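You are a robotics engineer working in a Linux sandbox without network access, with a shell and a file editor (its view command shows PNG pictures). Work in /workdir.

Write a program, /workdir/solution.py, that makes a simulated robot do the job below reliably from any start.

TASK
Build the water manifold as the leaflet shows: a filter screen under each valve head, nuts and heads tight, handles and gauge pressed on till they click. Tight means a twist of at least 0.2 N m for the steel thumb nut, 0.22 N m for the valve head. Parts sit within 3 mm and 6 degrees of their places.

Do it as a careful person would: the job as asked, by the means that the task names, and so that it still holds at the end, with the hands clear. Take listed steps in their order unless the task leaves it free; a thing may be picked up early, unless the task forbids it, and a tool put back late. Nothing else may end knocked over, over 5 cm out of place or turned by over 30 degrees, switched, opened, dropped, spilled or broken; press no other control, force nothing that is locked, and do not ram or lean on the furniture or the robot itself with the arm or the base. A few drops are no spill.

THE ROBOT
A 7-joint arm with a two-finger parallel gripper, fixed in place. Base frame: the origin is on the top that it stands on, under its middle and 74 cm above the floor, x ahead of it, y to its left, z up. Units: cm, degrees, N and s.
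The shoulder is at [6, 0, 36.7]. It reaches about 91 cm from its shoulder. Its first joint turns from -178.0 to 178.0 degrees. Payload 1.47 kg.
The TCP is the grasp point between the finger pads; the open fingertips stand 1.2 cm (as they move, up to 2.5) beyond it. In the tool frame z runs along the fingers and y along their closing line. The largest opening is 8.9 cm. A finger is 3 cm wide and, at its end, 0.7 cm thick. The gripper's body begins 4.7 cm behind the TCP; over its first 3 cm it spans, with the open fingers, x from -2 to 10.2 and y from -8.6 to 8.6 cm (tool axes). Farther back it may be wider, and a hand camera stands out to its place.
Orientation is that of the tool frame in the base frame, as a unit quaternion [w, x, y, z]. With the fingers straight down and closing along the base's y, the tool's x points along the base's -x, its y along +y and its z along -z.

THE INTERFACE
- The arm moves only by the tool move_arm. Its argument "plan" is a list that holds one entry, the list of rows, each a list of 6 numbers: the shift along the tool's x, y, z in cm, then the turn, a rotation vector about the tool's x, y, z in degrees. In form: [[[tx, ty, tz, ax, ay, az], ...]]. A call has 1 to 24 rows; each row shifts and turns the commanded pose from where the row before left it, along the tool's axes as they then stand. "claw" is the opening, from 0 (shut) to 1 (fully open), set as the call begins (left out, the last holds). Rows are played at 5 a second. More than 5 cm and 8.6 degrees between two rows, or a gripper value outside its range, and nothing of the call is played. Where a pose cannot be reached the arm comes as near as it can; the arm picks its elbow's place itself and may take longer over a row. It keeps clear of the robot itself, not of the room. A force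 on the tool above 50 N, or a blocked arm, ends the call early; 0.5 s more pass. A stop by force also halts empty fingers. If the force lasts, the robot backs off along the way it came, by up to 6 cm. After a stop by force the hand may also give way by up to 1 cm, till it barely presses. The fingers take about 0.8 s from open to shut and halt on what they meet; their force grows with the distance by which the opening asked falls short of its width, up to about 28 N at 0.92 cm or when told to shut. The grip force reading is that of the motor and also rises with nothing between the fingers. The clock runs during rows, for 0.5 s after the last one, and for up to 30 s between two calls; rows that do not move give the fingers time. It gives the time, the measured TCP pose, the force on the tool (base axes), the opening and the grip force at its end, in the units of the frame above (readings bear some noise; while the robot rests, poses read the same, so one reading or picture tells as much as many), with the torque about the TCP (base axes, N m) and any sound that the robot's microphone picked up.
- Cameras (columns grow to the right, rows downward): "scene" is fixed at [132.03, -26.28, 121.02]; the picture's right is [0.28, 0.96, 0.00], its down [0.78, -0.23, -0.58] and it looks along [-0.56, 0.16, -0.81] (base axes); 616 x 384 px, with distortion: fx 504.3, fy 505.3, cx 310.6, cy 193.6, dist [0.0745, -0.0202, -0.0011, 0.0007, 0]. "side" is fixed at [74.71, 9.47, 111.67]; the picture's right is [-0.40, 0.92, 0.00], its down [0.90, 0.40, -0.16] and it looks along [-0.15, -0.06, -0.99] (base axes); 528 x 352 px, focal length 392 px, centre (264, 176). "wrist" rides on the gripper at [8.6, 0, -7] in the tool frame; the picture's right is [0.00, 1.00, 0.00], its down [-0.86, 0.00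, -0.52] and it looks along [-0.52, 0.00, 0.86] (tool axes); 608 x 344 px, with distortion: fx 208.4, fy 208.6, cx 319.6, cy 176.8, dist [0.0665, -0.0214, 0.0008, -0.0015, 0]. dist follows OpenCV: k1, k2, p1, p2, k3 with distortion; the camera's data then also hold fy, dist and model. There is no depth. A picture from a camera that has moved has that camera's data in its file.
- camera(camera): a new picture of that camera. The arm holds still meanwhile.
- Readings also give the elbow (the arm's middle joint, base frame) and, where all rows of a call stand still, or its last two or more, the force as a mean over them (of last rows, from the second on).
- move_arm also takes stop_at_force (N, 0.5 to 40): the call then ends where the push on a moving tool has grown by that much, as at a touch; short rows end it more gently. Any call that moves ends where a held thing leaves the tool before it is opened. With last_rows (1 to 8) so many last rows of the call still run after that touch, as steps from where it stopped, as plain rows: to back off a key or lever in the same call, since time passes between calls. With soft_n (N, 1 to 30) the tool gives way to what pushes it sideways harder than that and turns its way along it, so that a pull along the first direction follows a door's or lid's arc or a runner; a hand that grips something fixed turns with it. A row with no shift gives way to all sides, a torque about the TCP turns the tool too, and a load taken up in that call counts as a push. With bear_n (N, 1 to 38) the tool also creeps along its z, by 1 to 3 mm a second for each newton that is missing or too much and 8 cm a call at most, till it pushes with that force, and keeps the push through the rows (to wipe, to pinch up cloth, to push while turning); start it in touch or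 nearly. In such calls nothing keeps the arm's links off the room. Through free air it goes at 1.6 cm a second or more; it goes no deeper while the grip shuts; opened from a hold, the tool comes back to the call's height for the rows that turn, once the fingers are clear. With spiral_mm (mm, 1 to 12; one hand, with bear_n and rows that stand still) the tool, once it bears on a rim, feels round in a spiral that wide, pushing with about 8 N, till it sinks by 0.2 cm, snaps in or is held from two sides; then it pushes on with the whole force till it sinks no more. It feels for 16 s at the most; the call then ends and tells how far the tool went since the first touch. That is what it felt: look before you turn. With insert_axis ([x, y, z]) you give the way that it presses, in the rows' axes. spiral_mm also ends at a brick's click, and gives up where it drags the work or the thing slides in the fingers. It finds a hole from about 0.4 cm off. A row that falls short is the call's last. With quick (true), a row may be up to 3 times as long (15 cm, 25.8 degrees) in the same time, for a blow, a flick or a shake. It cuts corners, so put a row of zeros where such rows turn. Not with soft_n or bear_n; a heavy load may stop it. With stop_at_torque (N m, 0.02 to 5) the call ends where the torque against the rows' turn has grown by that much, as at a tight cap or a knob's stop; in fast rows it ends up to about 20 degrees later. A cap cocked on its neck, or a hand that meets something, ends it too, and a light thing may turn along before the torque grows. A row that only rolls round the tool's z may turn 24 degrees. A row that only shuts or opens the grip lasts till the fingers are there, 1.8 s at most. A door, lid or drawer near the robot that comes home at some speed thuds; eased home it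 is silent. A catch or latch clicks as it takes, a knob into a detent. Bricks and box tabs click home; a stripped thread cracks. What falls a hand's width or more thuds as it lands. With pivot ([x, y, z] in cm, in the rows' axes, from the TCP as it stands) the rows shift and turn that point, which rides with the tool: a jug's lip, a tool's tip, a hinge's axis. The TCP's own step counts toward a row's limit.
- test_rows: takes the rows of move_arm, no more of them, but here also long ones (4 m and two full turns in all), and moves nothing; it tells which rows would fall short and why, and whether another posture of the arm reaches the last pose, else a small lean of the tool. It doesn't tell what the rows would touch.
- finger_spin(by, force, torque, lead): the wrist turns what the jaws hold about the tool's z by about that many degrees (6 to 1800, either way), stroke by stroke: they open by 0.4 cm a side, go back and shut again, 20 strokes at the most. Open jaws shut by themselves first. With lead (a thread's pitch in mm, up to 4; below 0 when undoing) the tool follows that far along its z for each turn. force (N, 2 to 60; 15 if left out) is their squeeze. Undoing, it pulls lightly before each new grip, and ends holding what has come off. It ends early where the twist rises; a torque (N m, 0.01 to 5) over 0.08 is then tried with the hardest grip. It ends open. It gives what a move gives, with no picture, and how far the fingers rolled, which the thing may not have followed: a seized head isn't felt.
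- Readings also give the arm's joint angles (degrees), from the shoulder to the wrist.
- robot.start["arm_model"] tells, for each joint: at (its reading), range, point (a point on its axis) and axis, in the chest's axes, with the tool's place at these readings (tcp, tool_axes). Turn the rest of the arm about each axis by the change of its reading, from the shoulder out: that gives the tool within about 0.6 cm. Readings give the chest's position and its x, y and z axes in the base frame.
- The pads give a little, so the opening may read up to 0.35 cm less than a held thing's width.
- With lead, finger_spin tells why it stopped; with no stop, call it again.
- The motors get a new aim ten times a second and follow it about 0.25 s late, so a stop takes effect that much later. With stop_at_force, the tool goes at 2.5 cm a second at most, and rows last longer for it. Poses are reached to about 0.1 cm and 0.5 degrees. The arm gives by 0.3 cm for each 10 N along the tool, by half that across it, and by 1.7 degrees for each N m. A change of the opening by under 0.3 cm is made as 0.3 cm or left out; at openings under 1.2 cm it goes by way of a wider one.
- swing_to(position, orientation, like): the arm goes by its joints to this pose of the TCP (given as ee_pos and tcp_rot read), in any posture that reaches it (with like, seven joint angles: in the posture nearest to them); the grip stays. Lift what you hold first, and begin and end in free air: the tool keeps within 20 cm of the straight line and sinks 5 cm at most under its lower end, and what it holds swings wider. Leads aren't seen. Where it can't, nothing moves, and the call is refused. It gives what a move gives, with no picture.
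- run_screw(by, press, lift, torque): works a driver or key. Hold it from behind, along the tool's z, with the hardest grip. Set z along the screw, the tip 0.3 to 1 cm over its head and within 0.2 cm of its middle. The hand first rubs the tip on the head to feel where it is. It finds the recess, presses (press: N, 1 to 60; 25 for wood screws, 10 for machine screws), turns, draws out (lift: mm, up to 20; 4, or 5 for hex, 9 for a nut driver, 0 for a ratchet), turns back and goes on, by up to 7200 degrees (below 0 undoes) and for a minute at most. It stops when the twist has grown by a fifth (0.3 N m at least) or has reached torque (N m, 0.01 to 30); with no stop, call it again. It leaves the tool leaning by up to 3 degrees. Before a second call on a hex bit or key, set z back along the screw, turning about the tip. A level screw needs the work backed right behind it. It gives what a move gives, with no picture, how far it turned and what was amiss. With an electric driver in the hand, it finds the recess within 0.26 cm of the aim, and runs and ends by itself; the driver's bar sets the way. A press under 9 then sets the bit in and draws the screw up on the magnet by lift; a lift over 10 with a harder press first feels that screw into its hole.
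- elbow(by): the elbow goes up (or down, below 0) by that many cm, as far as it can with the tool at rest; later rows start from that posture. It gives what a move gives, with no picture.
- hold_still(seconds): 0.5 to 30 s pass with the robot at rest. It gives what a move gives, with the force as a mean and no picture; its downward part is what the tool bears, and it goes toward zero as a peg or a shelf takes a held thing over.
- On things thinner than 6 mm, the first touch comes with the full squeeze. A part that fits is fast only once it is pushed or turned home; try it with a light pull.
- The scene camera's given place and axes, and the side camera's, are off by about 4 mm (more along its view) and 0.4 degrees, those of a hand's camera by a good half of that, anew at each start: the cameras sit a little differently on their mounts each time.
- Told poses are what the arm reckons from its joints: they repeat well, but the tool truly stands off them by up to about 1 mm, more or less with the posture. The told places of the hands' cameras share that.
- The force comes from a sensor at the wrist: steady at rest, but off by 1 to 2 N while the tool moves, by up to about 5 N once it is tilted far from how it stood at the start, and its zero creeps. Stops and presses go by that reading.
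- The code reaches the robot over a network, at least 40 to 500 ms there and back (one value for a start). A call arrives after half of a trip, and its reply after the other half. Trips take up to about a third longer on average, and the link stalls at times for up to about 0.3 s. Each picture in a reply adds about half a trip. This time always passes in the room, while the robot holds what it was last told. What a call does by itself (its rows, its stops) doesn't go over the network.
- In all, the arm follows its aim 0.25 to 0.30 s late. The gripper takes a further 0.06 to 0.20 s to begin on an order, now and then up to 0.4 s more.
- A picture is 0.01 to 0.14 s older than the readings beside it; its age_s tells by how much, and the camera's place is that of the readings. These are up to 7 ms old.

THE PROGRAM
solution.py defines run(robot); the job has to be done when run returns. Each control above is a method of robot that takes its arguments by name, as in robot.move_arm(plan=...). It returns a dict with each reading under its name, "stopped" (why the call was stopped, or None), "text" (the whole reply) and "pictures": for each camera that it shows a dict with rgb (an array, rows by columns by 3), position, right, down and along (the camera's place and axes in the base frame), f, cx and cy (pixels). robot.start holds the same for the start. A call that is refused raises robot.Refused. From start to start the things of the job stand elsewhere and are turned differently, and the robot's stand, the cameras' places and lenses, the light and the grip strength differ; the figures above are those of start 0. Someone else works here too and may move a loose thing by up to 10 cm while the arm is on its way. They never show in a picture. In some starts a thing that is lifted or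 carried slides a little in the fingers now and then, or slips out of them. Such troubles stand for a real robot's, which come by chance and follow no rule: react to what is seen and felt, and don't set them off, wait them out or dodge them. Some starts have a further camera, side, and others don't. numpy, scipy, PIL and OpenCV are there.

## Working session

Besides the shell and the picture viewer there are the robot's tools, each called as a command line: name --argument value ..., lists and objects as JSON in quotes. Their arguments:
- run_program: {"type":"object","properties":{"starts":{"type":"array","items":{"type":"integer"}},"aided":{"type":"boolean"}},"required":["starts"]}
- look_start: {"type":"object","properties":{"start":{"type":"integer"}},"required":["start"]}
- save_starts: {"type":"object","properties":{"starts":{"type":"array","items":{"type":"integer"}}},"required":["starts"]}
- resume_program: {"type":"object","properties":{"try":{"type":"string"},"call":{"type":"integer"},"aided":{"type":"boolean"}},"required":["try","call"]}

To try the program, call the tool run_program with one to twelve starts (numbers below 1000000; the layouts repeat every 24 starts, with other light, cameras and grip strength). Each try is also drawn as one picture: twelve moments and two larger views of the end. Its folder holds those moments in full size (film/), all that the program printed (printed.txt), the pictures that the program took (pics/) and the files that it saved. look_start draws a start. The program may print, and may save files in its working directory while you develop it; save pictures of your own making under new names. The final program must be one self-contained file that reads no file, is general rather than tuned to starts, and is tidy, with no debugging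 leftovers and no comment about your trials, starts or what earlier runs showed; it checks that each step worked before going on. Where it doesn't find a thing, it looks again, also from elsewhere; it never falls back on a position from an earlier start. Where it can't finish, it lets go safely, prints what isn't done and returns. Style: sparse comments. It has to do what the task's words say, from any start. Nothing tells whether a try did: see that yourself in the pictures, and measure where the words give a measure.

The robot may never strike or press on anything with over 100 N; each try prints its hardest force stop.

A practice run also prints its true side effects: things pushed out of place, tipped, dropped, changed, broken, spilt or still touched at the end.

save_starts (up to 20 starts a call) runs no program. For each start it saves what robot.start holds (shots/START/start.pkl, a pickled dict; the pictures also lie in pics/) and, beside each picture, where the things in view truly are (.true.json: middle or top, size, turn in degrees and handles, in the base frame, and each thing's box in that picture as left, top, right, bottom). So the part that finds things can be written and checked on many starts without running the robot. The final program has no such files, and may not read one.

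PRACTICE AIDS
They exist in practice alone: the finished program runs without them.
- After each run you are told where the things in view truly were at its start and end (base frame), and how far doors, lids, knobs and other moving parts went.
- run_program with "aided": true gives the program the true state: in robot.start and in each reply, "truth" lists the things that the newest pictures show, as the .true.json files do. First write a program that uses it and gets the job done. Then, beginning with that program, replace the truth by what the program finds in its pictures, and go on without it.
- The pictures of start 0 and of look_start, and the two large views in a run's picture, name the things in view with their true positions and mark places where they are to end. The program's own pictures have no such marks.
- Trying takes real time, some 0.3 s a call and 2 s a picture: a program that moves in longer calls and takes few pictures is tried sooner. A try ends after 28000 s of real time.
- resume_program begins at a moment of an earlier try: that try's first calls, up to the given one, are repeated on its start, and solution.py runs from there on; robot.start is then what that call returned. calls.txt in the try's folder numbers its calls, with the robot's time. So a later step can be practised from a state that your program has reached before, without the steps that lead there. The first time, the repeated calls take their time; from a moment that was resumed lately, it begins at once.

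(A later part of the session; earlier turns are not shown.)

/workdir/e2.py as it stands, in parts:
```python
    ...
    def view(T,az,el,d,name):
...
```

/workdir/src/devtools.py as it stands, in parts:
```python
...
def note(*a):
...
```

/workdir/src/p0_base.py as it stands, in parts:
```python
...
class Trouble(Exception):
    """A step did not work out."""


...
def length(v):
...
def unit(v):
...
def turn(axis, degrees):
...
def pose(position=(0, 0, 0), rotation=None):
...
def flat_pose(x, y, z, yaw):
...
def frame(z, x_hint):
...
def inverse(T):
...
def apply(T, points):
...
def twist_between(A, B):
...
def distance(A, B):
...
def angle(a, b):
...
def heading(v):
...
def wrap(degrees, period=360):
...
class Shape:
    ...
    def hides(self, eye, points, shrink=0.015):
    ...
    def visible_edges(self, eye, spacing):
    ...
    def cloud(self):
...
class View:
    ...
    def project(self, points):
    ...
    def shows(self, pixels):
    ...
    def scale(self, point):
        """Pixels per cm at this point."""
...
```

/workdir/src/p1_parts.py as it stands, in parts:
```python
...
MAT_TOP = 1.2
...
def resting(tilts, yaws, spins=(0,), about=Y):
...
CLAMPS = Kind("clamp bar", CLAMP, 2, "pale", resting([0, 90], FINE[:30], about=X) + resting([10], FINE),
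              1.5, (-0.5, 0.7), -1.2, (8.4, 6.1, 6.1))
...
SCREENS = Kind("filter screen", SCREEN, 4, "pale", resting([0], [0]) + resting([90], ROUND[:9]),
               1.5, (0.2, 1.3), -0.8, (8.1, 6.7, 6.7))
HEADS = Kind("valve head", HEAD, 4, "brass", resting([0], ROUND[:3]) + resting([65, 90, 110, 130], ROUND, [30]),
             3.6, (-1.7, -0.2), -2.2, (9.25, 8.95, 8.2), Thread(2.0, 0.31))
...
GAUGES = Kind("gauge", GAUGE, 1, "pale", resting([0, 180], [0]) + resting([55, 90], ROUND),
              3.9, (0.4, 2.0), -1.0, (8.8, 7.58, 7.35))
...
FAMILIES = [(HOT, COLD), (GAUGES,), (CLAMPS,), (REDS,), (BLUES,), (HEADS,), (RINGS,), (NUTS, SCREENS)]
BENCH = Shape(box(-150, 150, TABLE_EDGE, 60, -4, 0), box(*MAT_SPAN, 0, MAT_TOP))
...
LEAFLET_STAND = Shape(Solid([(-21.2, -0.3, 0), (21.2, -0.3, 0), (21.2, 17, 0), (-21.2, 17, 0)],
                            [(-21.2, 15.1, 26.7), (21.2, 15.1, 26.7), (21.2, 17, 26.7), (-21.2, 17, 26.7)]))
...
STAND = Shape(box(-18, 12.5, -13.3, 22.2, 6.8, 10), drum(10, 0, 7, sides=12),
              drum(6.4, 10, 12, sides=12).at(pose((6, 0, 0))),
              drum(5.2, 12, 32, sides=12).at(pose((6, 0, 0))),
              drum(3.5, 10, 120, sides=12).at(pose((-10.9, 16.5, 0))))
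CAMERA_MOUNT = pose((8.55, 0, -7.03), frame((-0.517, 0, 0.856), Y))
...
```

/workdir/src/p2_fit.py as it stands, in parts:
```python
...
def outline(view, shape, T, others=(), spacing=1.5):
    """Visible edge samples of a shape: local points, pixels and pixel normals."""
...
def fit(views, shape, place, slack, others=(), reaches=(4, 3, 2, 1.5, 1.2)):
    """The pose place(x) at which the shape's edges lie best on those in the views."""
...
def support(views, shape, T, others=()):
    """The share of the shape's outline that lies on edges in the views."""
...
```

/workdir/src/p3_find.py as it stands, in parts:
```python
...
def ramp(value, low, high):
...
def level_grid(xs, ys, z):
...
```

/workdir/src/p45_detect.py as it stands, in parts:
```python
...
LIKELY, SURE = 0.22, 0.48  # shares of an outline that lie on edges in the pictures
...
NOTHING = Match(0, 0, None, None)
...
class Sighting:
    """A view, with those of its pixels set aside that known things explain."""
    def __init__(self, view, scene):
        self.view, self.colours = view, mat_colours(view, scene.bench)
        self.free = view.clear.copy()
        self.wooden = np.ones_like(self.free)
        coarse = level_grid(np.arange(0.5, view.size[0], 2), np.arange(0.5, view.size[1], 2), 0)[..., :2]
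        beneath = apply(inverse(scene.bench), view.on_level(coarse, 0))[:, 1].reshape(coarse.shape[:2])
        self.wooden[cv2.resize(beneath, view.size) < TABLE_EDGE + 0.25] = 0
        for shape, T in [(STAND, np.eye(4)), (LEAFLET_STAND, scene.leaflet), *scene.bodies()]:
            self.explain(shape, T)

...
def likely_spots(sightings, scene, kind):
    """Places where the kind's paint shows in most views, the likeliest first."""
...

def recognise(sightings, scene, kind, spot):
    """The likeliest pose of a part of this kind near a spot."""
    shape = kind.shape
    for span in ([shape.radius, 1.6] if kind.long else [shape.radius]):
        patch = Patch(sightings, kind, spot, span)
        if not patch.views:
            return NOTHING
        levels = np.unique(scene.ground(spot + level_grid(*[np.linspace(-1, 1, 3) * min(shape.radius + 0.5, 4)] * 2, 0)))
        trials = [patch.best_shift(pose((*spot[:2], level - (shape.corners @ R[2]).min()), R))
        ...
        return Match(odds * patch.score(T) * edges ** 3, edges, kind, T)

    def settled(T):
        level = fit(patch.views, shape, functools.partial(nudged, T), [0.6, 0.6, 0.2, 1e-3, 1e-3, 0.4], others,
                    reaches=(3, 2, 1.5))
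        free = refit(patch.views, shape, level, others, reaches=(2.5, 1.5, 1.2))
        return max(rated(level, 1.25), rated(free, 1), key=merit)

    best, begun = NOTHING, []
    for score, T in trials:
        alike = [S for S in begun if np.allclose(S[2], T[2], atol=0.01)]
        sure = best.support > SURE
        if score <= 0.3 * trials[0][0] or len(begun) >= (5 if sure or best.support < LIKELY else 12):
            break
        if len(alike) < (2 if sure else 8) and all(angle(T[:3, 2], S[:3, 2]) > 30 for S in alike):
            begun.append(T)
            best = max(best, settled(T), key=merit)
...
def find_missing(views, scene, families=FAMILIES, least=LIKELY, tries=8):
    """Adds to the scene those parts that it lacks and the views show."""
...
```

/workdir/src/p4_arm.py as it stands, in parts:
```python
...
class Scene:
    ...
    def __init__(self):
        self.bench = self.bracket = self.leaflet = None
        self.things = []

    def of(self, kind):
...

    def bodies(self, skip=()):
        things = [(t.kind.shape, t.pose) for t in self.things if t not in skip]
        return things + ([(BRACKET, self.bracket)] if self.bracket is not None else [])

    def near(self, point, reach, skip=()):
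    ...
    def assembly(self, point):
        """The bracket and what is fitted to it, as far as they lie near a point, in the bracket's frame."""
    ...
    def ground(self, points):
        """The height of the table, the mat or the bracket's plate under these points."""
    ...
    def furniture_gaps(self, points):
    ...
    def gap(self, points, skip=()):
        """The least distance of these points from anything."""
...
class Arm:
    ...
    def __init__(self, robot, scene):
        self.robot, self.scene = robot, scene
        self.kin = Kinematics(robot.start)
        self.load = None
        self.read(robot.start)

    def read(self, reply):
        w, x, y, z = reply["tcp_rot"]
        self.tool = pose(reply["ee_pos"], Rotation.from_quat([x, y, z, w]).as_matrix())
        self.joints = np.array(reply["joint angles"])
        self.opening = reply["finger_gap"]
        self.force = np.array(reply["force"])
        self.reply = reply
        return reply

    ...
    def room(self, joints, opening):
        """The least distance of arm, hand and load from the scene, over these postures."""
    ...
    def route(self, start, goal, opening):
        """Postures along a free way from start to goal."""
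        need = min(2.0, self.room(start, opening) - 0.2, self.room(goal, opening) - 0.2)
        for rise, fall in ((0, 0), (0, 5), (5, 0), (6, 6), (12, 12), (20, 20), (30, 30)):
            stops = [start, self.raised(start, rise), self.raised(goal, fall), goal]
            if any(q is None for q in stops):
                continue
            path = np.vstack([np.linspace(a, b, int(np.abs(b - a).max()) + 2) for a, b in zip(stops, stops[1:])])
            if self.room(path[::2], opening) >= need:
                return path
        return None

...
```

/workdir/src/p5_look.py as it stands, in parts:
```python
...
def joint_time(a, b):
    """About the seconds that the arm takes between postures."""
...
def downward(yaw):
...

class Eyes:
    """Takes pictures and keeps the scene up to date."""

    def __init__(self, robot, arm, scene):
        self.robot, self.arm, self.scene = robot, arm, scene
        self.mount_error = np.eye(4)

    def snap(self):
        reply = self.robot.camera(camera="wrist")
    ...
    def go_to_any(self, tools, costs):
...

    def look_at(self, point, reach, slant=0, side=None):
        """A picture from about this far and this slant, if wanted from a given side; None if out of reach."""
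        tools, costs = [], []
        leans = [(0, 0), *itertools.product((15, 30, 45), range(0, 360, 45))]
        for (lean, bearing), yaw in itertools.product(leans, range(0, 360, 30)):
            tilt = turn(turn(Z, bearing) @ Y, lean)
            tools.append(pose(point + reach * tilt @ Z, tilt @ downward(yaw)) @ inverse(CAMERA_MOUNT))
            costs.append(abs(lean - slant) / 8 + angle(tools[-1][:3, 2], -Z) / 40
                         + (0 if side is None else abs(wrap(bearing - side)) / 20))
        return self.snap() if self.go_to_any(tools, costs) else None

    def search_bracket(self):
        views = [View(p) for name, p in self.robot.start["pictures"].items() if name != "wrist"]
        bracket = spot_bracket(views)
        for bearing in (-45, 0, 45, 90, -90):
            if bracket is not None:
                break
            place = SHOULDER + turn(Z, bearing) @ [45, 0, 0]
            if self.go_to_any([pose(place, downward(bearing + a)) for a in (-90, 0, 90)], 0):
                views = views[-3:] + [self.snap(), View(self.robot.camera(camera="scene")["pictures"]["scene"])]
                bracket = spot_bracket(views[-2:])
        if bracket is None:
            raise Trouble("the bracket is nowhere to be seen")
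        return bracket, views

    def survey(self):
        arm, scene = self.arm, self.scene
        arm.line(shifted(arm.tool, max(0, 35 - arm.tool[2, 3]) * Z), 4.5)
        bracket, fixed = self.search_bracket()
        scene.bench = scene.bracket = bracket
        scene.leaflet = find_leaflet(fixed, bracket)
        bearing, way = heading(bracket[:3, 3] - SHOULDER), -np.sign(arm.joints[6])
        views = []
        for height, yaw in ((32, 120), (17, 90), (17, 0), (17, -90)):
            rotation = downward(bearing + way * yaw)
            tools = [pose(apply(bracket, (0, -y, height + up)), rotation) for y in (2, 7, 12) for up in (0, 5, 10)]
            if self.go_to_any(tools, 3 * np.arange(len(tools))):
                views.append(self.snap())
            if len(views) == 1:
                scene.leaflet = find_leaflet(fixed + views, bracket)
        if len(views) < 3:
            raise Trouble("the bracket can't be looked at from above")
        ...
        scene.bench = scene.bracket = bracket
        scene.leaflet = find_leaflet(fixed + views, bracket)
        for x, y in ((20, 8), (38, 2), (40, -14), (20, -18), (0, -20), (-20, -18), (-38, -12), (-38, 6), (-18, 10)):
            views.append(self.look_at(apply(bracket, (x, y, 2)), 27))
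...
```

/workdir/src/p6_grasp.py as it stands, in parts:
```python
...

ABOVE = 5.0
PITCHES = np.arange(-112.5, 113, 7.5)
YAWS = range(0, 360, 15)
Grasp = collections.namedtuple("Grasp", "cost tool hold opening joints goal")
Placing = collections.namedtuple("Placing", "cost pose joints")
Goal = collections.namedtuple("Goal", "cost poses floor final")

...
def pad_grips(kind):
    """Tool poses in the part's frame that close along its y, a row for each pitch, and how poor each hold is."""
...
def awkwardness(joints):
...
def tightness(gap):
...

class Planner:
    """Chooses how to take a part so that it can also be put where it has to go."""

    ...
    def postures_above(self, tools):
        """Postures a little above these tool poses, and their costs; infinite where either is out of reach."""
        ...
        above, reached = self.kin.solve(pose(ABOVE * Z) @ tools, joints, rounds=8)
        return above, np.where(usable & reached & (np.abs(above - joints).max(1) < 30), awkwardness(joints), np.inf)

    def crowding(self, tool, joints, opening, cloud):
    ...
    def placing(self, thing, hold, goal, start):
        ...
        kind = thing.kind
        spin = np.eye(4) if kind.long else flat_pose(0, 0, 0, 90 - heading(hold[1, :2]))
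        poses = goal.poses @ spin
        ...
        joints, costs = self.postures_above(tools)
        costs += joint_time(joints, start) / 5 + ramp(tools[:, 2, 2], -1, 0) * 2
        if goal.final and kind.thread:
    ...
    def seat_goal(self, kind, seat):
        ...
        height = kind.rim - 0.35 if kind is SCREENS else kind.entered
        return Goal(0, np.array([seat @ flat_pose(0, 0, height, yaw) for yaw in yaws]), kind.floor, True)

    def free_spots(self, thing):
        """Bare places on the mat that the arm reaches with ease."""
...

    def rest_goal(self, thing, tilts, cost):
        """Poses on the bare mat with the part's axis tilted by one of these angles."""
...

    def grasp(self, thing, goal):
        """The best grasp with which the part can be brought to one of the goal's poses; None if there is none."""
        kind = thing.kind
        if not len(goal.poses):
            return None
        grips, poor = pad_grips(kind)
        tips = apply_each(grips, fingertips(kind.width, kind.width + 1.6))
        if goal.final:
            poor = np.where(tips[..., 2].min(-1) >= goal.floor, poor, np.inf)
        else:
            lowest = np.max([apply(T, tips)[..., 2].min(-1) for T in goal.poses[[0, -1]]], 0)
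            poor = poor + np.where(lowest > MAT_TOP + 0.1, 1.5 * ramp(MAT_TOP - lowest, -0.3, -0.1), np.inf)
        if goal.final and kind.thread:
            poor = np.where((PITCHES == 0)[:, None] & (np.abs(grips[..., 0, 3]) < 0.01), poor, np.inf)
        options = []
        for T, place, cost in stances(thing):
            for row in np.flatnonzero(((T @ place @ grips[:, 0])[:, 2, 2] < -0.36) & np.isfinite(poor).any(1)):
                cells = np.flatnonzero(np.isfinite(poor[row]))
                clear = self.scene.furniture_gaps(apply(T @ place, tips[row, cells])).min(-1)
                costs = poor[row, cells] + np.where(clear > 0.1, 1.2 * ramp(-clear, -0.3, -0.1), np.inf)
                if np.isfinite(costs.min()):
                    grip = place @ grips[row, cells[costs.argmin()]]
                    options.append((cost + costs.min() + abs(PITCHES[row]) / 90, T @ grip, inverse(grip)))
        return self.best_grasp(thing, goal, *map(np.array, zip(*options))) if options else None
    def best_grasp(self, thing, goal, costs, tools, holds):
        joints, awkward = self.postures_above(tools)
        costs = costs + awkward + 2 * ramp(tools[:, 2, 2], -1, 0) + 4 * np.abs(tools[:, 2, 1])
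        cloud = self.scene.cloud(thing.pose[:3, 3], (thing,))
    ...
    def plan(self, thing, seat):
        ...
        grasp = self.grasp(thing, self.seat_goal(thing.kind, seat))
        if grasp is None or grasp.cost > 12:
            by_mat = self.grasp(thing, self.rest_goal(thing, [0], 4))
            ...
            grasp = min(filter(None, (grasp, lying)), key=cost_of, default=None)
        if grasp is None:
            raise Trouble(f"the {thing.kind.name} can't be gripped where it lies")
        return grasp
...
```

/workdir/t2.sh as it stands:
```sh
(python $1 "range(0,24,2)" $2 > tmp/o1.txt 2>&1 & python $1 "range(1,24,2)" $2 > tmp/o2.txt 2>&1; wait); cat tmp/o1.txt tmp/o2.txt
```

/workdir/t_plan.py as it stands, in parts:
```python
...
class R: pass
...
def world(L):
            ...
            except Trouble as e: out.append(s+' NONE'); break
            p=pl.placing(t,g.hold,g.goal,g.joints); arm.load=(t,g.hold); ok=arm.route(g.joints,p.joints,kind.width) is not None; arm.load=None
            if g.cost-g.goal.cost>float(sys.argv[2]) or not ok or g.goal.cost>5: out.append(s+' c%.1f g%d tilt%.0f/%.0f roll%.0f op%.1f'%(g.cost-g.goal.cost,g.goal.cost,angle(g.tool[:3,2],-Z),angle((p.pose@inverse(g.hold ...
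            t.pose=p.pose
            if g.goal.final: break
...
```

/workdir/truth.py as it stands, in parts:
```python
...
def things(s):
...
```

View /workdir/tmp/a.png

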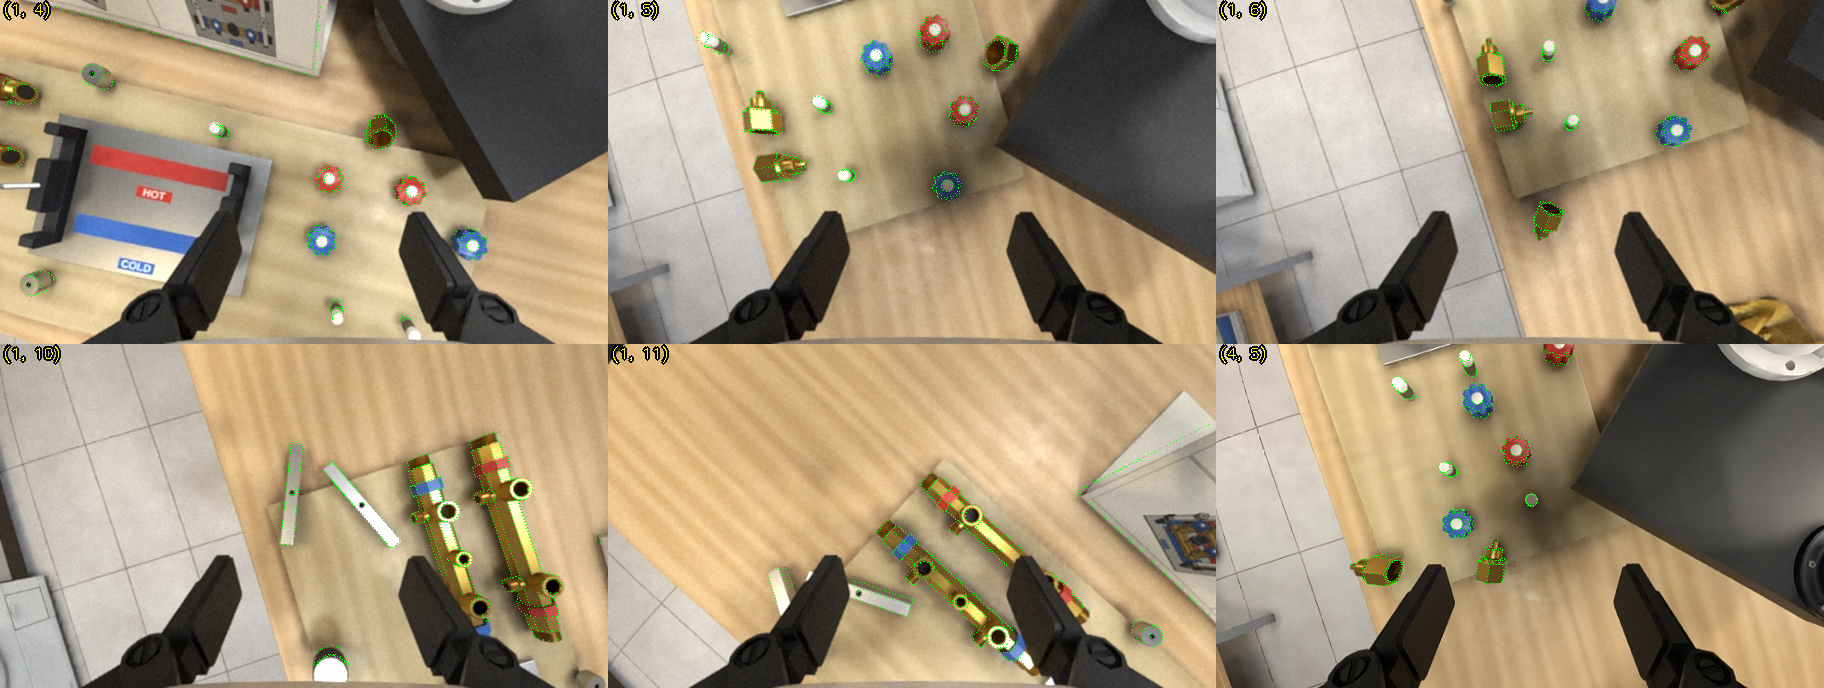

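```bash
cd /workdir && python - <<'E'
p='src/p6_grasp.py'; s=open(p).read()
s=s.replace("np.arange(-112.5, 113, 7.5)","np.arange(-180, 180, 7.5)")
s=s.replace('"Goal", "cost poses floor final"','"Goal", "poses costs final"')
s=s.replace("costs += joint_time(joints, start) / 5 + ramp(tools[:, 2, 2], -1, 0) * 2","costs += goal.costs + joint_time(joints, start) / 5")
s=s.replace("""        return above, np.where(usable & reached & (np.abs(above - joints).max(1) < 30), awkwardness(joints), np.inf)""","""        costs = awkwardness(joints) + 2 * ramp(tools[:, 2, 2], -1, 0) + 2 * ramp(tools[:, 2, 2], -0.58, -0.36)
        return above, np.where(usable & reached & (np.abs(above - joints).max(1) < 30), costs, np.inf)""")
s=s.replace("costs + awkward + 2 * ramp(tools[:, 2, 2], -1, 0) + 4","costs + awkward + 4")
s=s.replace("Goal(0, np.array([seat @ flat_pose(0, 0, height, yaw) for yaw in yaws]), kind.floor, True)","Goal(np.array([seat @ flat_pose(0, 0, height, yaw) for yaw in yaws]), 0, True)")
a=s.index("    def rest_goal"); b=s.index("    def grasp")
s=s[:a]+'''    def rest_goal(self, thing, tilt, cost):
        """Poses on the bare mat with the part's axis tilted so far."""
        shape = thing.kind.shape
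        poses = np.array([pose(spot - (shape.corners @ R[2]).min() * Z, R)
                          for spot in self.free_spots(thing) for R in resting([tilt], YAWS)])
        costs = [cost + tightness(self.scene.gap(apply(T, shape.cloud) + 0.8 * Z, (thing,))) for T in poses]
        return Goal(poses, np.array(costs) + (self.raising_costs(thing, poses) if abs(tilt) > 45 else 0), False)

    def raising_costs(self, thing, poses):
        """How hard it would be to stand the part up from each of these lying poses."""
        costs = []
        for lean, camera in ((55, Z), (35, -Z)):
            ways = [turn(np.cross(Z, T[:3, 2]), lean) @ -Z for T in poses]
            tools = np.array([pose(T[:3, 3] - 2.5 * way + 0.5 * Z, frame(way, camera)) for T, way in zip(poses, ways)])
            costs.append([cost if np.isinf(cost) else
                          cost + self.crowding(tool, q, thing.kind.width + 1.6, self.scene.cloud(tool[:3, 3], (thing,)))
                          for tool, q, cost in zip(tools, *self.postures_above(tools))])
        return np.minimum(np.min(costs, 0), 10)

'''+s[b:]
s=s.replace("""        if not len(goal.poses):
            return None
""","").replace(">= goal.floor",">= kind.floor")
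s=s.replace("""            lowest = np.max([apply(T, tips)[..., 2].min(-1) for T in goal.poses[[0, -1]]], 0)
            poor = poor + np.where(lowest > MAT_TOP + 0.1, 1.5 * ramp(MAT_TOP - lowest, -0.3, -0.1), np.inf)
""","""            poor = poor + grazing(apply(goal.poses[0], tips)[..., 2].min(-1) - MAT_TOP)
        poor = np.where((goal.poses[0] @ grips)[..., 2, 2] < STEEP, poor, np.inf)
""")
s=s.replace("""                clear = self.scene.furniture_gaps(apply(T @ place, tips[row, cells])).min(-1)
                costs = poor[row, cells] + np.where(clear > 0.1, 1.2 * ramp(-clear, -0.3, -0.1), np.inf)
""","""                costs = poor[row, cells] + grazing(BENCH.gap(apply(on_bench @ T @ place, tips[row, cells])).min(-1))
""").replace("        options = []\n","        options, on_bench = [], inverse(self.scene.bench)\n")
s=s.replace("[:, 2, 2] < -0.36)","[:, 2, 2] < STEEP)").replace("-0.58, -0.36)","-0.58, STEEP)").replace("ABOVE = 5.0\n","ABOVE = 5.0\nSTEEP = -np.cos(np.radians(69))\n").replace(" + abs(PITCHES[row]) / 90","")
s=s.replace("class Planner:","""def grazing(gaps):
    return np.where(gaps > 0.1, 1.3 * ramp(-gaps, -0.3, -0.1), np.inf)


class Planner:""")
a=s.index("        if grasp is None or grasp.cost > 12:"); b=s.index("        if grasp is None:\n")
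s=s[:a]+'''        detours = [(0, 5)] if thing.kind.long else [(0, 5), (12, 7), (-12, 7), (90, 11), (-90, 11), (112, 14), (-112, 14)]
        for tilt, cost in detours:
            if (grasp is None or grasp.cost > cost + 4) and (thing.kind is not GAUGES or abs(tilt) > 45):
                other = self.grasp(thing, self.rest_goal(thing, tilt, cost))
                grasp = min(filter(None, (grasp, other)), key=cost_of, default=None)
'''+s[b:]
open(p,'w').write(s)
p='t_plan.py'; s=open(p).read()
s=s.replace("""if g.cost-g.goal.cost>float(sys.argv[2]) or not ok or g.goal.cost>5: out.append(s+' c%.1f g%d tilt""","""gc=np.min(g.goal.costs)
            if g.cost-gc>float(sys.argv[2]) or not ok or gc>10: out.append(s+' c%.1f g%d tilt""").replace("(g.cost-g.goal.cost,g.goal.cost,","(g.cost-gc,round(angle(p.pose[:3,2],Z)),")
s=s.replace("arm.load=None\n","arm.load=None\n            if not ok: pickle.dump((g.joints,p.joints),open(f'tmp/nr{L}.pkl','wb'))\n")
open(p,'w').write(s)
E
sh t2.sh t_plan.py 6.5 | sed 's/filter //g; s/valve //g; s/thumb //g; s/ roll-\?0 / /g; s/ op2.4//g'
```

```text
Traceback (most recent call last):
  File "/workdir/t_plan.py", line 18, in <module>
    try: g=pl.plan(t,seat)
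           ~~~~~~~^^^^^^^^
  File "/workdir/src/p6_grasp.py", line 180, in plan
    grasp = self.grasp(thing, self.seat_goal(thing.kind, seat))
  File "/workdir/src/p6_grasp.py", line 160, in grasp
    return self.best_grasp(thing, goal, *map(np.array, zip(*options))) if options else None
           ~~~~~~~~~~~~~~~^^^^^^^^^^^^^^^^^^^^^^^^^^^^^^^^^^^^^^^^^^^^
  File "/workdir/src/p6_grasp.py", line 176, in best_grasp
    return min(itertools.islice(whole, 8), key=cost_of, default=None)
  File "/workdir/src/p6_grasp.py", line 175, in <genexpr>
    whole = (pick._replace(cost=pick.cost + placing.cost + goal.cost) for pick, placing in placed if placing)
                                                           ^^^^^^^^^
AttributeError: 'Goal' object has no attribute 'cost'. Did you mean: 'costs'?
Traceback (most recent call last):
  File "/workdir/t_plan.py", line 18, in <module>
    try: g=pl.plan(t,seat)
           ~~~~~~~^^^^^^^^
  File "/workdir/src/p6_grasp.py", line 180, in plan
    grasp = self.grasp(thing, self.seat_goal(thing.kind, seat))
  File "/workdir/src/p6_grasp.py", line 160, in grasp
    return self.best_grasp(thing, goal, *map(np.array, zip(*options))) if options else None
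           ~~~~~~~~~~~~~~~^^^^^^^^^^^^^^^^^^^^^^^^^^^^^^^^^^^^^^^^^^^^
  File "/workdir/src/p6_grasp.py", line 176, in best_grasp
    return min(itertools.islice(whole, 8), key=cost_of, default=None)
  File "/workdir/src/p6_grasp.py", line 175, in <genexpr>
    whole = (pick._replace(cost=pick.cost + placing.cost + goal.cost) for pick, placing in placed if placing)
                                                           ^^^^^^^^^
AttributeError: 'Goal' object has no attribute 'cost'. Did you mean: 'costs'?
```

```bash
cd /workdir && sed -i 's/ + placing.cost + goal.cost)/ + placing.cost)/' src/p6_grasp.py && sh t2.sh t_plan.py 7.5 | sed 's/filter //g; s/valve //g; s/thumb //g; s/ roll-\?0 / /g; s/ op2.4//g'
```

```text
0 23 27s head r33 t110 c11.8 g0 tilt42/68
2 18 14s head r61 t110 c10.0 g0 tilt66/45 roll-14 | head r71 t90 NONE
4 23 21s nut r60 t90 c10.7 g0 tilt22/68 | head r21 t90 NONE | head r32 t90 c9.1 g0 tilt23/68
6 23 16s 
8 22 25s nut r66 t180 NONE | head r45 t108 NONE
10 23 14s 
12 23 15s 
14 24 20s nut r60 t90 c7.8 g0 tilt30/60 | nut r75 t90 NONE
16 24 52s head r29 t90 NONE | head r53 t127 c10.7 g112 tilt53/68 | head r45 t112 c13.3 g112 tilt68/68 | head r45 t112 c13.3 g112 tilt68/68 | head r45 t112 c13.3 g112 tilt68/68
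18 23 16s head r28 t90 c5.0 g0 tilt37/52 NOROUTE
20 22 20s head r42 t110 NONE | head r54 t110 c11.3 g0 tilt45/68 roll14
22 24 15s screen r25 t90 c7.2 g0 tilt30/60 NOROUTE
1 22 24s clamp bar r84 t15 c10.6 g0 tilt32/30 roll27 | head r15 t130 NONE
3 25 23s head r32 t90 c9.4 g0 tilt47/45 roll15 | head r55 t132 c11.1 g112 tilt48/68 roll11
5 24 19s clamp bar r83 t5 c11.9 g0 tilt41/30 roll29
7 23 16s screen r63 t90 c7.6 g0 tilt52/38
9 24 17s 
11 21 17s head r20 t90 NONE | head r31 t90 c8.1 g0 tilt27/68 roll15
13 23 15s 
15 23 17s 
17 24 16s 
19 22 19s head r32 t90 c10.7 g0 tilt40/52 roll15 | head r37 t110 NONE
21 24 22s clamp bar r81 t0 c10.7 g0 tilt34/30 roll-16 | nut r67 t89 NONE | head r50 t90 c7.6 g0 tilt54/38 roll15
23 23 15s 
```

```bash
cd /workdir && sed -n '/def grasp/,/def best_grasp/p' src/p6_grasp.py; python - <<'E'
from t_plan import *
sc,arm,pl=world(8); t=[t for t in sc.of(HEADS) if t.pose[2,2]<-.2][0]
g=pl.rest_goal(t,90,11); print(g.poses[0].round(2), g.costs.round(1))
E
```

```text
    def grasp(self, thing, goal):
        """The best grasp with which the part can be brought to one of the goal's poses; None if there is none."""
        kind = thing.kind
        grips, poor = pad_grips(kind)
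        tips = apply_each(grips, fingertips(kind.width, kind.width + 1.6))
        if goal.final:
            poor = np.where(tips[..., 2].min(-1) >= kind.floor, poor, np.inf)
        else:
            poor = poor + grazing(apply(goal.poses[0], tips)[..., 2].min(-1) - MAT_TOP)
        poor = np.where((goal.poses[0] @ grips)[..., 2, 2] < STEEP, poor, np.inf)
        if goal.final and kind.thread:
            poor = np.where((PITCHES == 0)[:, None] & (np.abs(grips[..., 0, 3]) < 0.01), poor, np.inf)
        options, on_bench = [], inverse(self.scene.bench)
        for T, place, cost in stances(thing):
            for row in np.flatnonzero(((T @ place @ grips[:, 0])[:, 2, 2] < STEEP) & np.isfinite(poor).any(1)):
                cells = np.flatnonzero(np.isfinite(poor[row]))
                costs = poor[row, cells] + grazing(BENCH.gap(apply(on_bench @ T @ place, tips[row, cells])).min(-1))
                if np.isfinite(costs.min()):
                    grip = place @ grips[row, cells[costs.argmin()]]
                    options.append((cost + costs.min(), T @ grip, inverse(grip)))
        return self.best_grasp(thing, goal, *map(np.array, zip(*options))) if options else None

    def best_grasp(self, thing, goal, costs, tools, holds):
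[[ 0.    0.    1.   34.17]
 [ 0.    1.    0.   37.8 ]
 [-1.    0.    0.    2.78]
 [ 0.    0.    0.    1.  ]] [12.1 12.  11.9 11.8 11.8 11.9 12.  12.1 12.2 12.3 12.5 12.9 13.  13.4
 13.9 12.9 12.7 15.  13.5 13.4 13.1 13.2 13.1 12.2]
```

```bash
cd /workdir && python - <<'E'
from t_plan import *
sc,arm,pl=world(8); t=[t for t in sc.of(HEADS) if t.pose[2,2]<-.2][0]
g=pl.rest_goal(t,90,11)
bg=pl.best_grasp
def f(thing,goal,costs,tools,holds):
    print(len(costs),np.sort(costs)[:5], np.isfinite(pl.postures_above(tools)[1]).sum()); return bg(thing,goal,costs,tools,holds)
pl.best_grasp=f
print(pl.grasp(t,g))
G,poor=pad_grips(HEADS); print(np.c_[PITCHES,poor.min(1)].round(1)[::4].tolist())
E
```

```text
45 [0.02       0.03       0.04       0.04705971 0.14392086] 25
None
[[-180.0, 0.1], [-150.0, 0.1], [-120.0, 0.1], [-90.0, 0.0], [-60.0, 0.1], [-30.0, 0.1], [0.0, 0.1], [30.0, 0.1], [60.0, 0.1], [90.0, 0.0], [120.0, 0.1], [150.0, 0.1]]
```

```bash
cd /workdir && sed -i 's/flat_pose(0, 0, 0, 90 - heading(hold/flat_pose(0, 0, 0, -90 - heading(hold/' src/p6_grasp.py && python - <<'E'
p='src/p5_look.py'; s=open(p).read()
a=s.index("    def look_at"); b=s.index("    def search_bracket")
s=s[:a]+'''    def look_at(self, point, reach, slant=0, side=None, skip=()):
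        """A picture from about this far and this slant, if wanted from a given side; none if out of reach."""
        tools, costs = [], []
        around = point + level_grid([-1, 1], [-1, 1], 0).reshape(-1, 3)
        bodies = [(shape, inverse(T)) for shape, T in self.scene.near(point, 12, skip) + self.scene.furniture()]
        for lean, bearing in [(0, 0), *itertools.product((15, 30, 45), range(0, 360, 45))]:
            tilt = turn(turn(Z, bearing) @ Y, lean)
            eye = point + reach * tilt @ Z
            hidden = np.any([shape.hides(apply(back, eye), apply(back, around)) for shape, back in bodies], 0).mean()
            aside = 0 if side is None else abs(wrap(bearing - side)) / 30 if lean else 4
            for back, yaw in itertools.product((0, 5, 11), range(0, 360, 30)):
                tools.append(pose(eye + back * tilt @ Z, tilt @ downward(yaw)) @ inverse(CAMERA_MOUNT))
                costs.append(abs(lean - slant) / 8 + angle(tools[-1][:3, 2], -Z) / 40 + aside + back / 3 + 8 * hidden)
        return [self.snap()] if self.go_to_any(tools, costs) else []

'''+s[b:]
a=s.index("        for x, y in ((20, 8)")
s=s[:a]+'''        find_missing(views + self.sweep(27), scene)

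    def sweep(self, reach, slant=0):
        places = ((20, 8), (38, 2), (42, -14), (20, -18), (0, -20), (-20, -18), (-38, -12), (-38, 6), (-18, 10))
        return [v for x, y in places for v in self.look_at(apply(self.scene.bench, (x, y, 6)), reach - 4, slant)]

    def review(self, views):
        """Forgets the loose things that these views fail to show where they were."""
        scene = self.scene
        for thing in [t for t in scene.things if not t.fitted]:
            shape, T = thing.kind.shape, thing.pose
            others = scene.near(T[:3, 3], shape.radius + 10, (thing,)) + scene.furniture()
            seeing = [v for v in views if in_sight(v, shape, T, others)]
            if seeing and support(seeing, shape, T, others) < 0.1:
                note('   forget', thing.kind.name, T[:3, 3], support(seeing, shape, T, others))  #DEV
                scene.forget(thing)

    def inspect(self, thing):
        """Looks closely at a thing and corrects its kind and pose; returns the views, none if it is gone."""
        scene, point = self.scene, thing.pose[:3, 3]
        family = next(f for f in FAMILIES if thing.kind in f)
        reach = 23 if thing.kind.long else 17
        views = self.look_at(point, reach, 15, skip=(thing,))
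        side = heading(views[0].eye - point) if views else 0
        best = NOTHING
        for turns in ((150,), (-90, 70)):
            for by in turns:
                views += self.look_at(point, reach, 33, side + by, (thing,))
            scene.things.remove(thing)
            self.review(views)
            sightings = [Sighting(v, scene) for v in views]
            spot = np.r_[point[:2], scene.ground(point[None])]
            kinds = [k for k in family if len(scene.of(k)) < k.count or not all(t.fitted for t in scene.of(k))]
            best = max((recognise(sightings, scene, k, spot, [thing.pose] * (k is thing.kind)) for k in kinds), key=merit)
            scene.things.append(thing)
            if best.support > SURE - 0.05 or best.support < 0.12:
                break
        note('   inspect', thing.kind.name, len(views), best.merit, best.support, best.kind and best.kind.name, best.kind and versus(best.pose))  #DEV
        if best.support < LIKELY:
            scene.forget(thing)
            find_missing(views, scene, [family], LIKELY + 0.08, 4)
            return []
        thing.kind, thing.pose = best.kind, scene.settled(best.kind, best.pose)
        find_missing(views, scene, least=SURE - 0.08, tries=2)
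        return views

    def search(self, kind, effort):
        """Looks for a part of this kind: first round where one was last seen, then everywhere."""
        scene = self.scene
        family = next(f for f in FAMILIES if kind in f)
        note('   search', kind.name, effort)  #DEV
        if effort == 0 and kind in scene.last_seen:
            centre = scene.last_seen[kind] * (1, 1, 0) + 5 * Z
            views = [v for side in (0, 120, 240) for v in self.look_at(centre + turn(Z, side) @ (6, 0, 0), 23, 15, side)]
        else:
            views = self.sweep(24 + 4 * (effort % 3), 15 * (effort % 2))
            views += [v for x in (-8, 8) for v in self.look_at(apply(scene.bracket, (x, 0, 12)), 17)]
        self.review(views)
        find_missing(views, scene, [family])
        for spot in likely_spots([Sighting(v, scene) for v in views], scene, kind)[:2 + effort]:
            if scene.loose(kind):
                break
            closer = [v for side in (0, 180) for v in self.look_at(spot + 1.5 * Z, 17, 20, side + 60 * effort)]
            find_missing(closer, scene, [family], tries=3)

    def locate(self, kind):
        """A loose part of this kind, freshly seen from close by, and the views of it."""
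        efforts = iter(range(4))
        for _ in range(12):
            if not self.scene.loose(kind):
                if (effort := next(efforts, None)) is None:
                    break
                self.search(kind, effort)
                continue
            thing = min(self.scene.loose(kind), key=lambda t: (t.failures, distance(t.pose, self.arm.tool)))
            views = self.inspect(thing)
            if views and thing.kind is kind:
                return thing, views
        raise Hopeless(f"no {kind.name} is to be found")

    def align(self, view, point):
        """The bracket's pose as this view shows it round a point; None if it isn't there."""
        scene, load = self.scene, self.arm.load
        shape = scene.assembly(point)
        others = [(load[0].kind.shape, self.arm.tool @ load[1])] if load else []
        T = fit([view], shape, functools.partial(nudged, scene.bracket), [0.3, 0.3, 0.1, 1e-4, 1e-4, 0.004], others)
        note('   align', twist_between(scene.bracket, T)[:3], support([view], shape, T, others))  #DEV
        return T if support([view], shape, T, others) > 0.3 else None
'''
s=s.replace("class Eyes:",'''def in_sight(view, shape, T, others):
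    sight = view.eye - T[:3, 3]
    if length(sight) > 36 or unit(sight)[2] < 0.55 or not view.shows(view.project(T[:3, 3])):
        return False
    whole = shape.visible_edges(apply(inverse(T), view.eye), 1.5 / view.scale(T[:3, 3]))[0]
    return len(outline(view, shape, T, others)[0]) > 0.65 * len(whole)


class Eyes:''')
open(p,'w').write(s)

p='src/p45_detect.py'; s=open(p).read()
s=s.replace("def recognise(sightings, scene, kind, spot):","def recognise(sightings, scene, kind, spot, guesses=()):").replace("best, begun = NOTHING, []","best, begun = max([NOTHING, *map(settled, guesses)], key=merit), []")
open(p,'w').write(s)
p='src/p0_base.py'; s=open(p).read()
s=s.replace('''    """A step did not work out."""
''','''    """A step did not work out; it may be tried again."""


class Hopeless(Exception):
    """The job can't be carried on."""
''')
open(p,'w').write(s)
p='src/p4_arm.py'; s=open(p).read()
s=s.replace("        self.things = []\n","        self.things, self.last_seen = [], {}\n")
s=s.replace("    def bodies(self",'''    def loose(self, kind):
        return [t for t in self.of(kind) if not t.fitted]

    def forget(self, thing):
        self.things.remove(thing)
        self.last_seen[thing.kind] = thing.pose[:3, 3]

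    def furniture(self):
        return [(STAND, np.eye(4)), (LEAFLET_STAND, self.leaflet)]

    def settled(self, kind, T):
        """The pose made exact where the part stands upright on level ground."""
        if kind in (CLAMPS, SCREENS) and T[2, 2] < 0:
            T = T @ pose(rotation=turn(X, 180))
        corners = kind.shape.corners
        level = self.ground(T[None, :3, 3])[0] - corners[:, 2].min()
        if abs(T[2, 3] - level) > 0.35 or abs(T[2, 0]) * kind.shape.radius > 0.4 or T[2, 2] < 0.985:
            return T
        return flat_pose(*T[:2, 3], level, heading(T[:3, 0]))

    def bodies(self''')
s=s.replace("        self.load = None\n","        self.load, self.clicks = None, 0\n").replace("        self.reply = reply\n",'''        self.clicks += any(word in reply["text"].partition("heard")[2] for word in ("snap", "click"))
        self.reply = reply
''')
s=s.replace("            if self.room(path[::2], opening) >= need:\n                return path\n        return None","""            if self.room(path[::2], opening) >= need:
                return path
        return None""")
open(p,'w').write(s)
p='src/p45_detect.py'; s=open(p).read()
s=s.replace("[(STAND, np.eye(4)), (LEAFLET_STAND, scene.leaflet), *scene.bodies()]","scene.furniture() + scene.bodies()")
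open(p,'w').write(s)
E
sh t2.sh t_plan.py 8.5 | sed 's/filter //g; s/valve //g; s/thumb //g; s/ roll-\?0 / /g; s/ op2.4//g'; grep -h "heard\|strokes" runs/01[1-4]*/log.txt | cut -c100-420 | sort -u | head -8
```

```text
0 23 24s 
2 21 11s head r71 t90 c1.6 g90 tilt23/23
4 25 17s head r21 t90 c2.8 g90 tilt17/8 roll15 | head r32 t90 c9.1 g0 tilt23/68
6 23 16s 
8 26 22s nut r66 t180 c3.5 g112 tilt53/16 | nut r58 t112 c0.6 g90 tilt22/0
10 23 15s 
12 23 16s 
14 26 19s nut r75 t90 c2.1 g90 tilt15/0 roll15
16 25 17s head r29 t90 c0.9 g90 tilt0/0 | head r53 t127 c0.7 g90 tilt14/23
18 23 16s head r28 t90 c5.0 g0 tilt37/52 NOROUTE
20 23 14s 
22 24 15s screen r25 t90 c3.8 g12 tilt30/48 NOROUTE
1 24 26s clamp bar r84 t15 c10.6 g0 tilt32/30 roll27 | head r15 t130 c6.3 g112 tilt38/53 roll23 op1.6
3 25 16s head r55 t132 c0.8 g90 tilt19/23
5 24 19s clamp bar r83 t5 c11.9 g0 tilt41/30 roll29
7 23 16s 
9 24 17s 
11 23 15s head r20 t90 c2.5 g90 tilt17/8 roll15
13 23 16s 
15 23 16s 
17 24 16s 
19 24 15s head r37 t110 c2.7 g90 tilt3/23
21 25 19s clamp bar r81 t0 c10.7 g0 tilt34/30 roll-16
23 23 16s 
 force: [-0.16, 0.05, -0.84]', 'stops so far: 1, the hardest at 70 N', 'fingers rolled: 360.0', 'strokes: 4']
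['mean force: [-14.67, 2.48, 32.6]', 'heard: snap', 'stops so far: 1, the hardest at 70 N']
ce: [-0.19, 0.15, 0.06]', 'stops so far: 1, the hardest at 70 N', 'fingers rolled: 360.0', 'strokes: 4']
mean force: [-8.69, 1.98, 21.82]', 'heard: snap', 'stops so far: 1, the hardest at 70 N']
orce: [0.0, -0.11, 0.12]', 'stops so far: 1, the hardest at 70 N', 'fingers rolled: 360.0', 'strokes: 4']
t the wrist rose to the torque asked for ['mean force: [-0.11, -0.26, -0.07]', 'stops so far: 1, the hardest at 70 N', 'fingers rolled: 40.0', 'strokes: 2', 'stopped: the twist at the wrist rose to the torque asked for']
```

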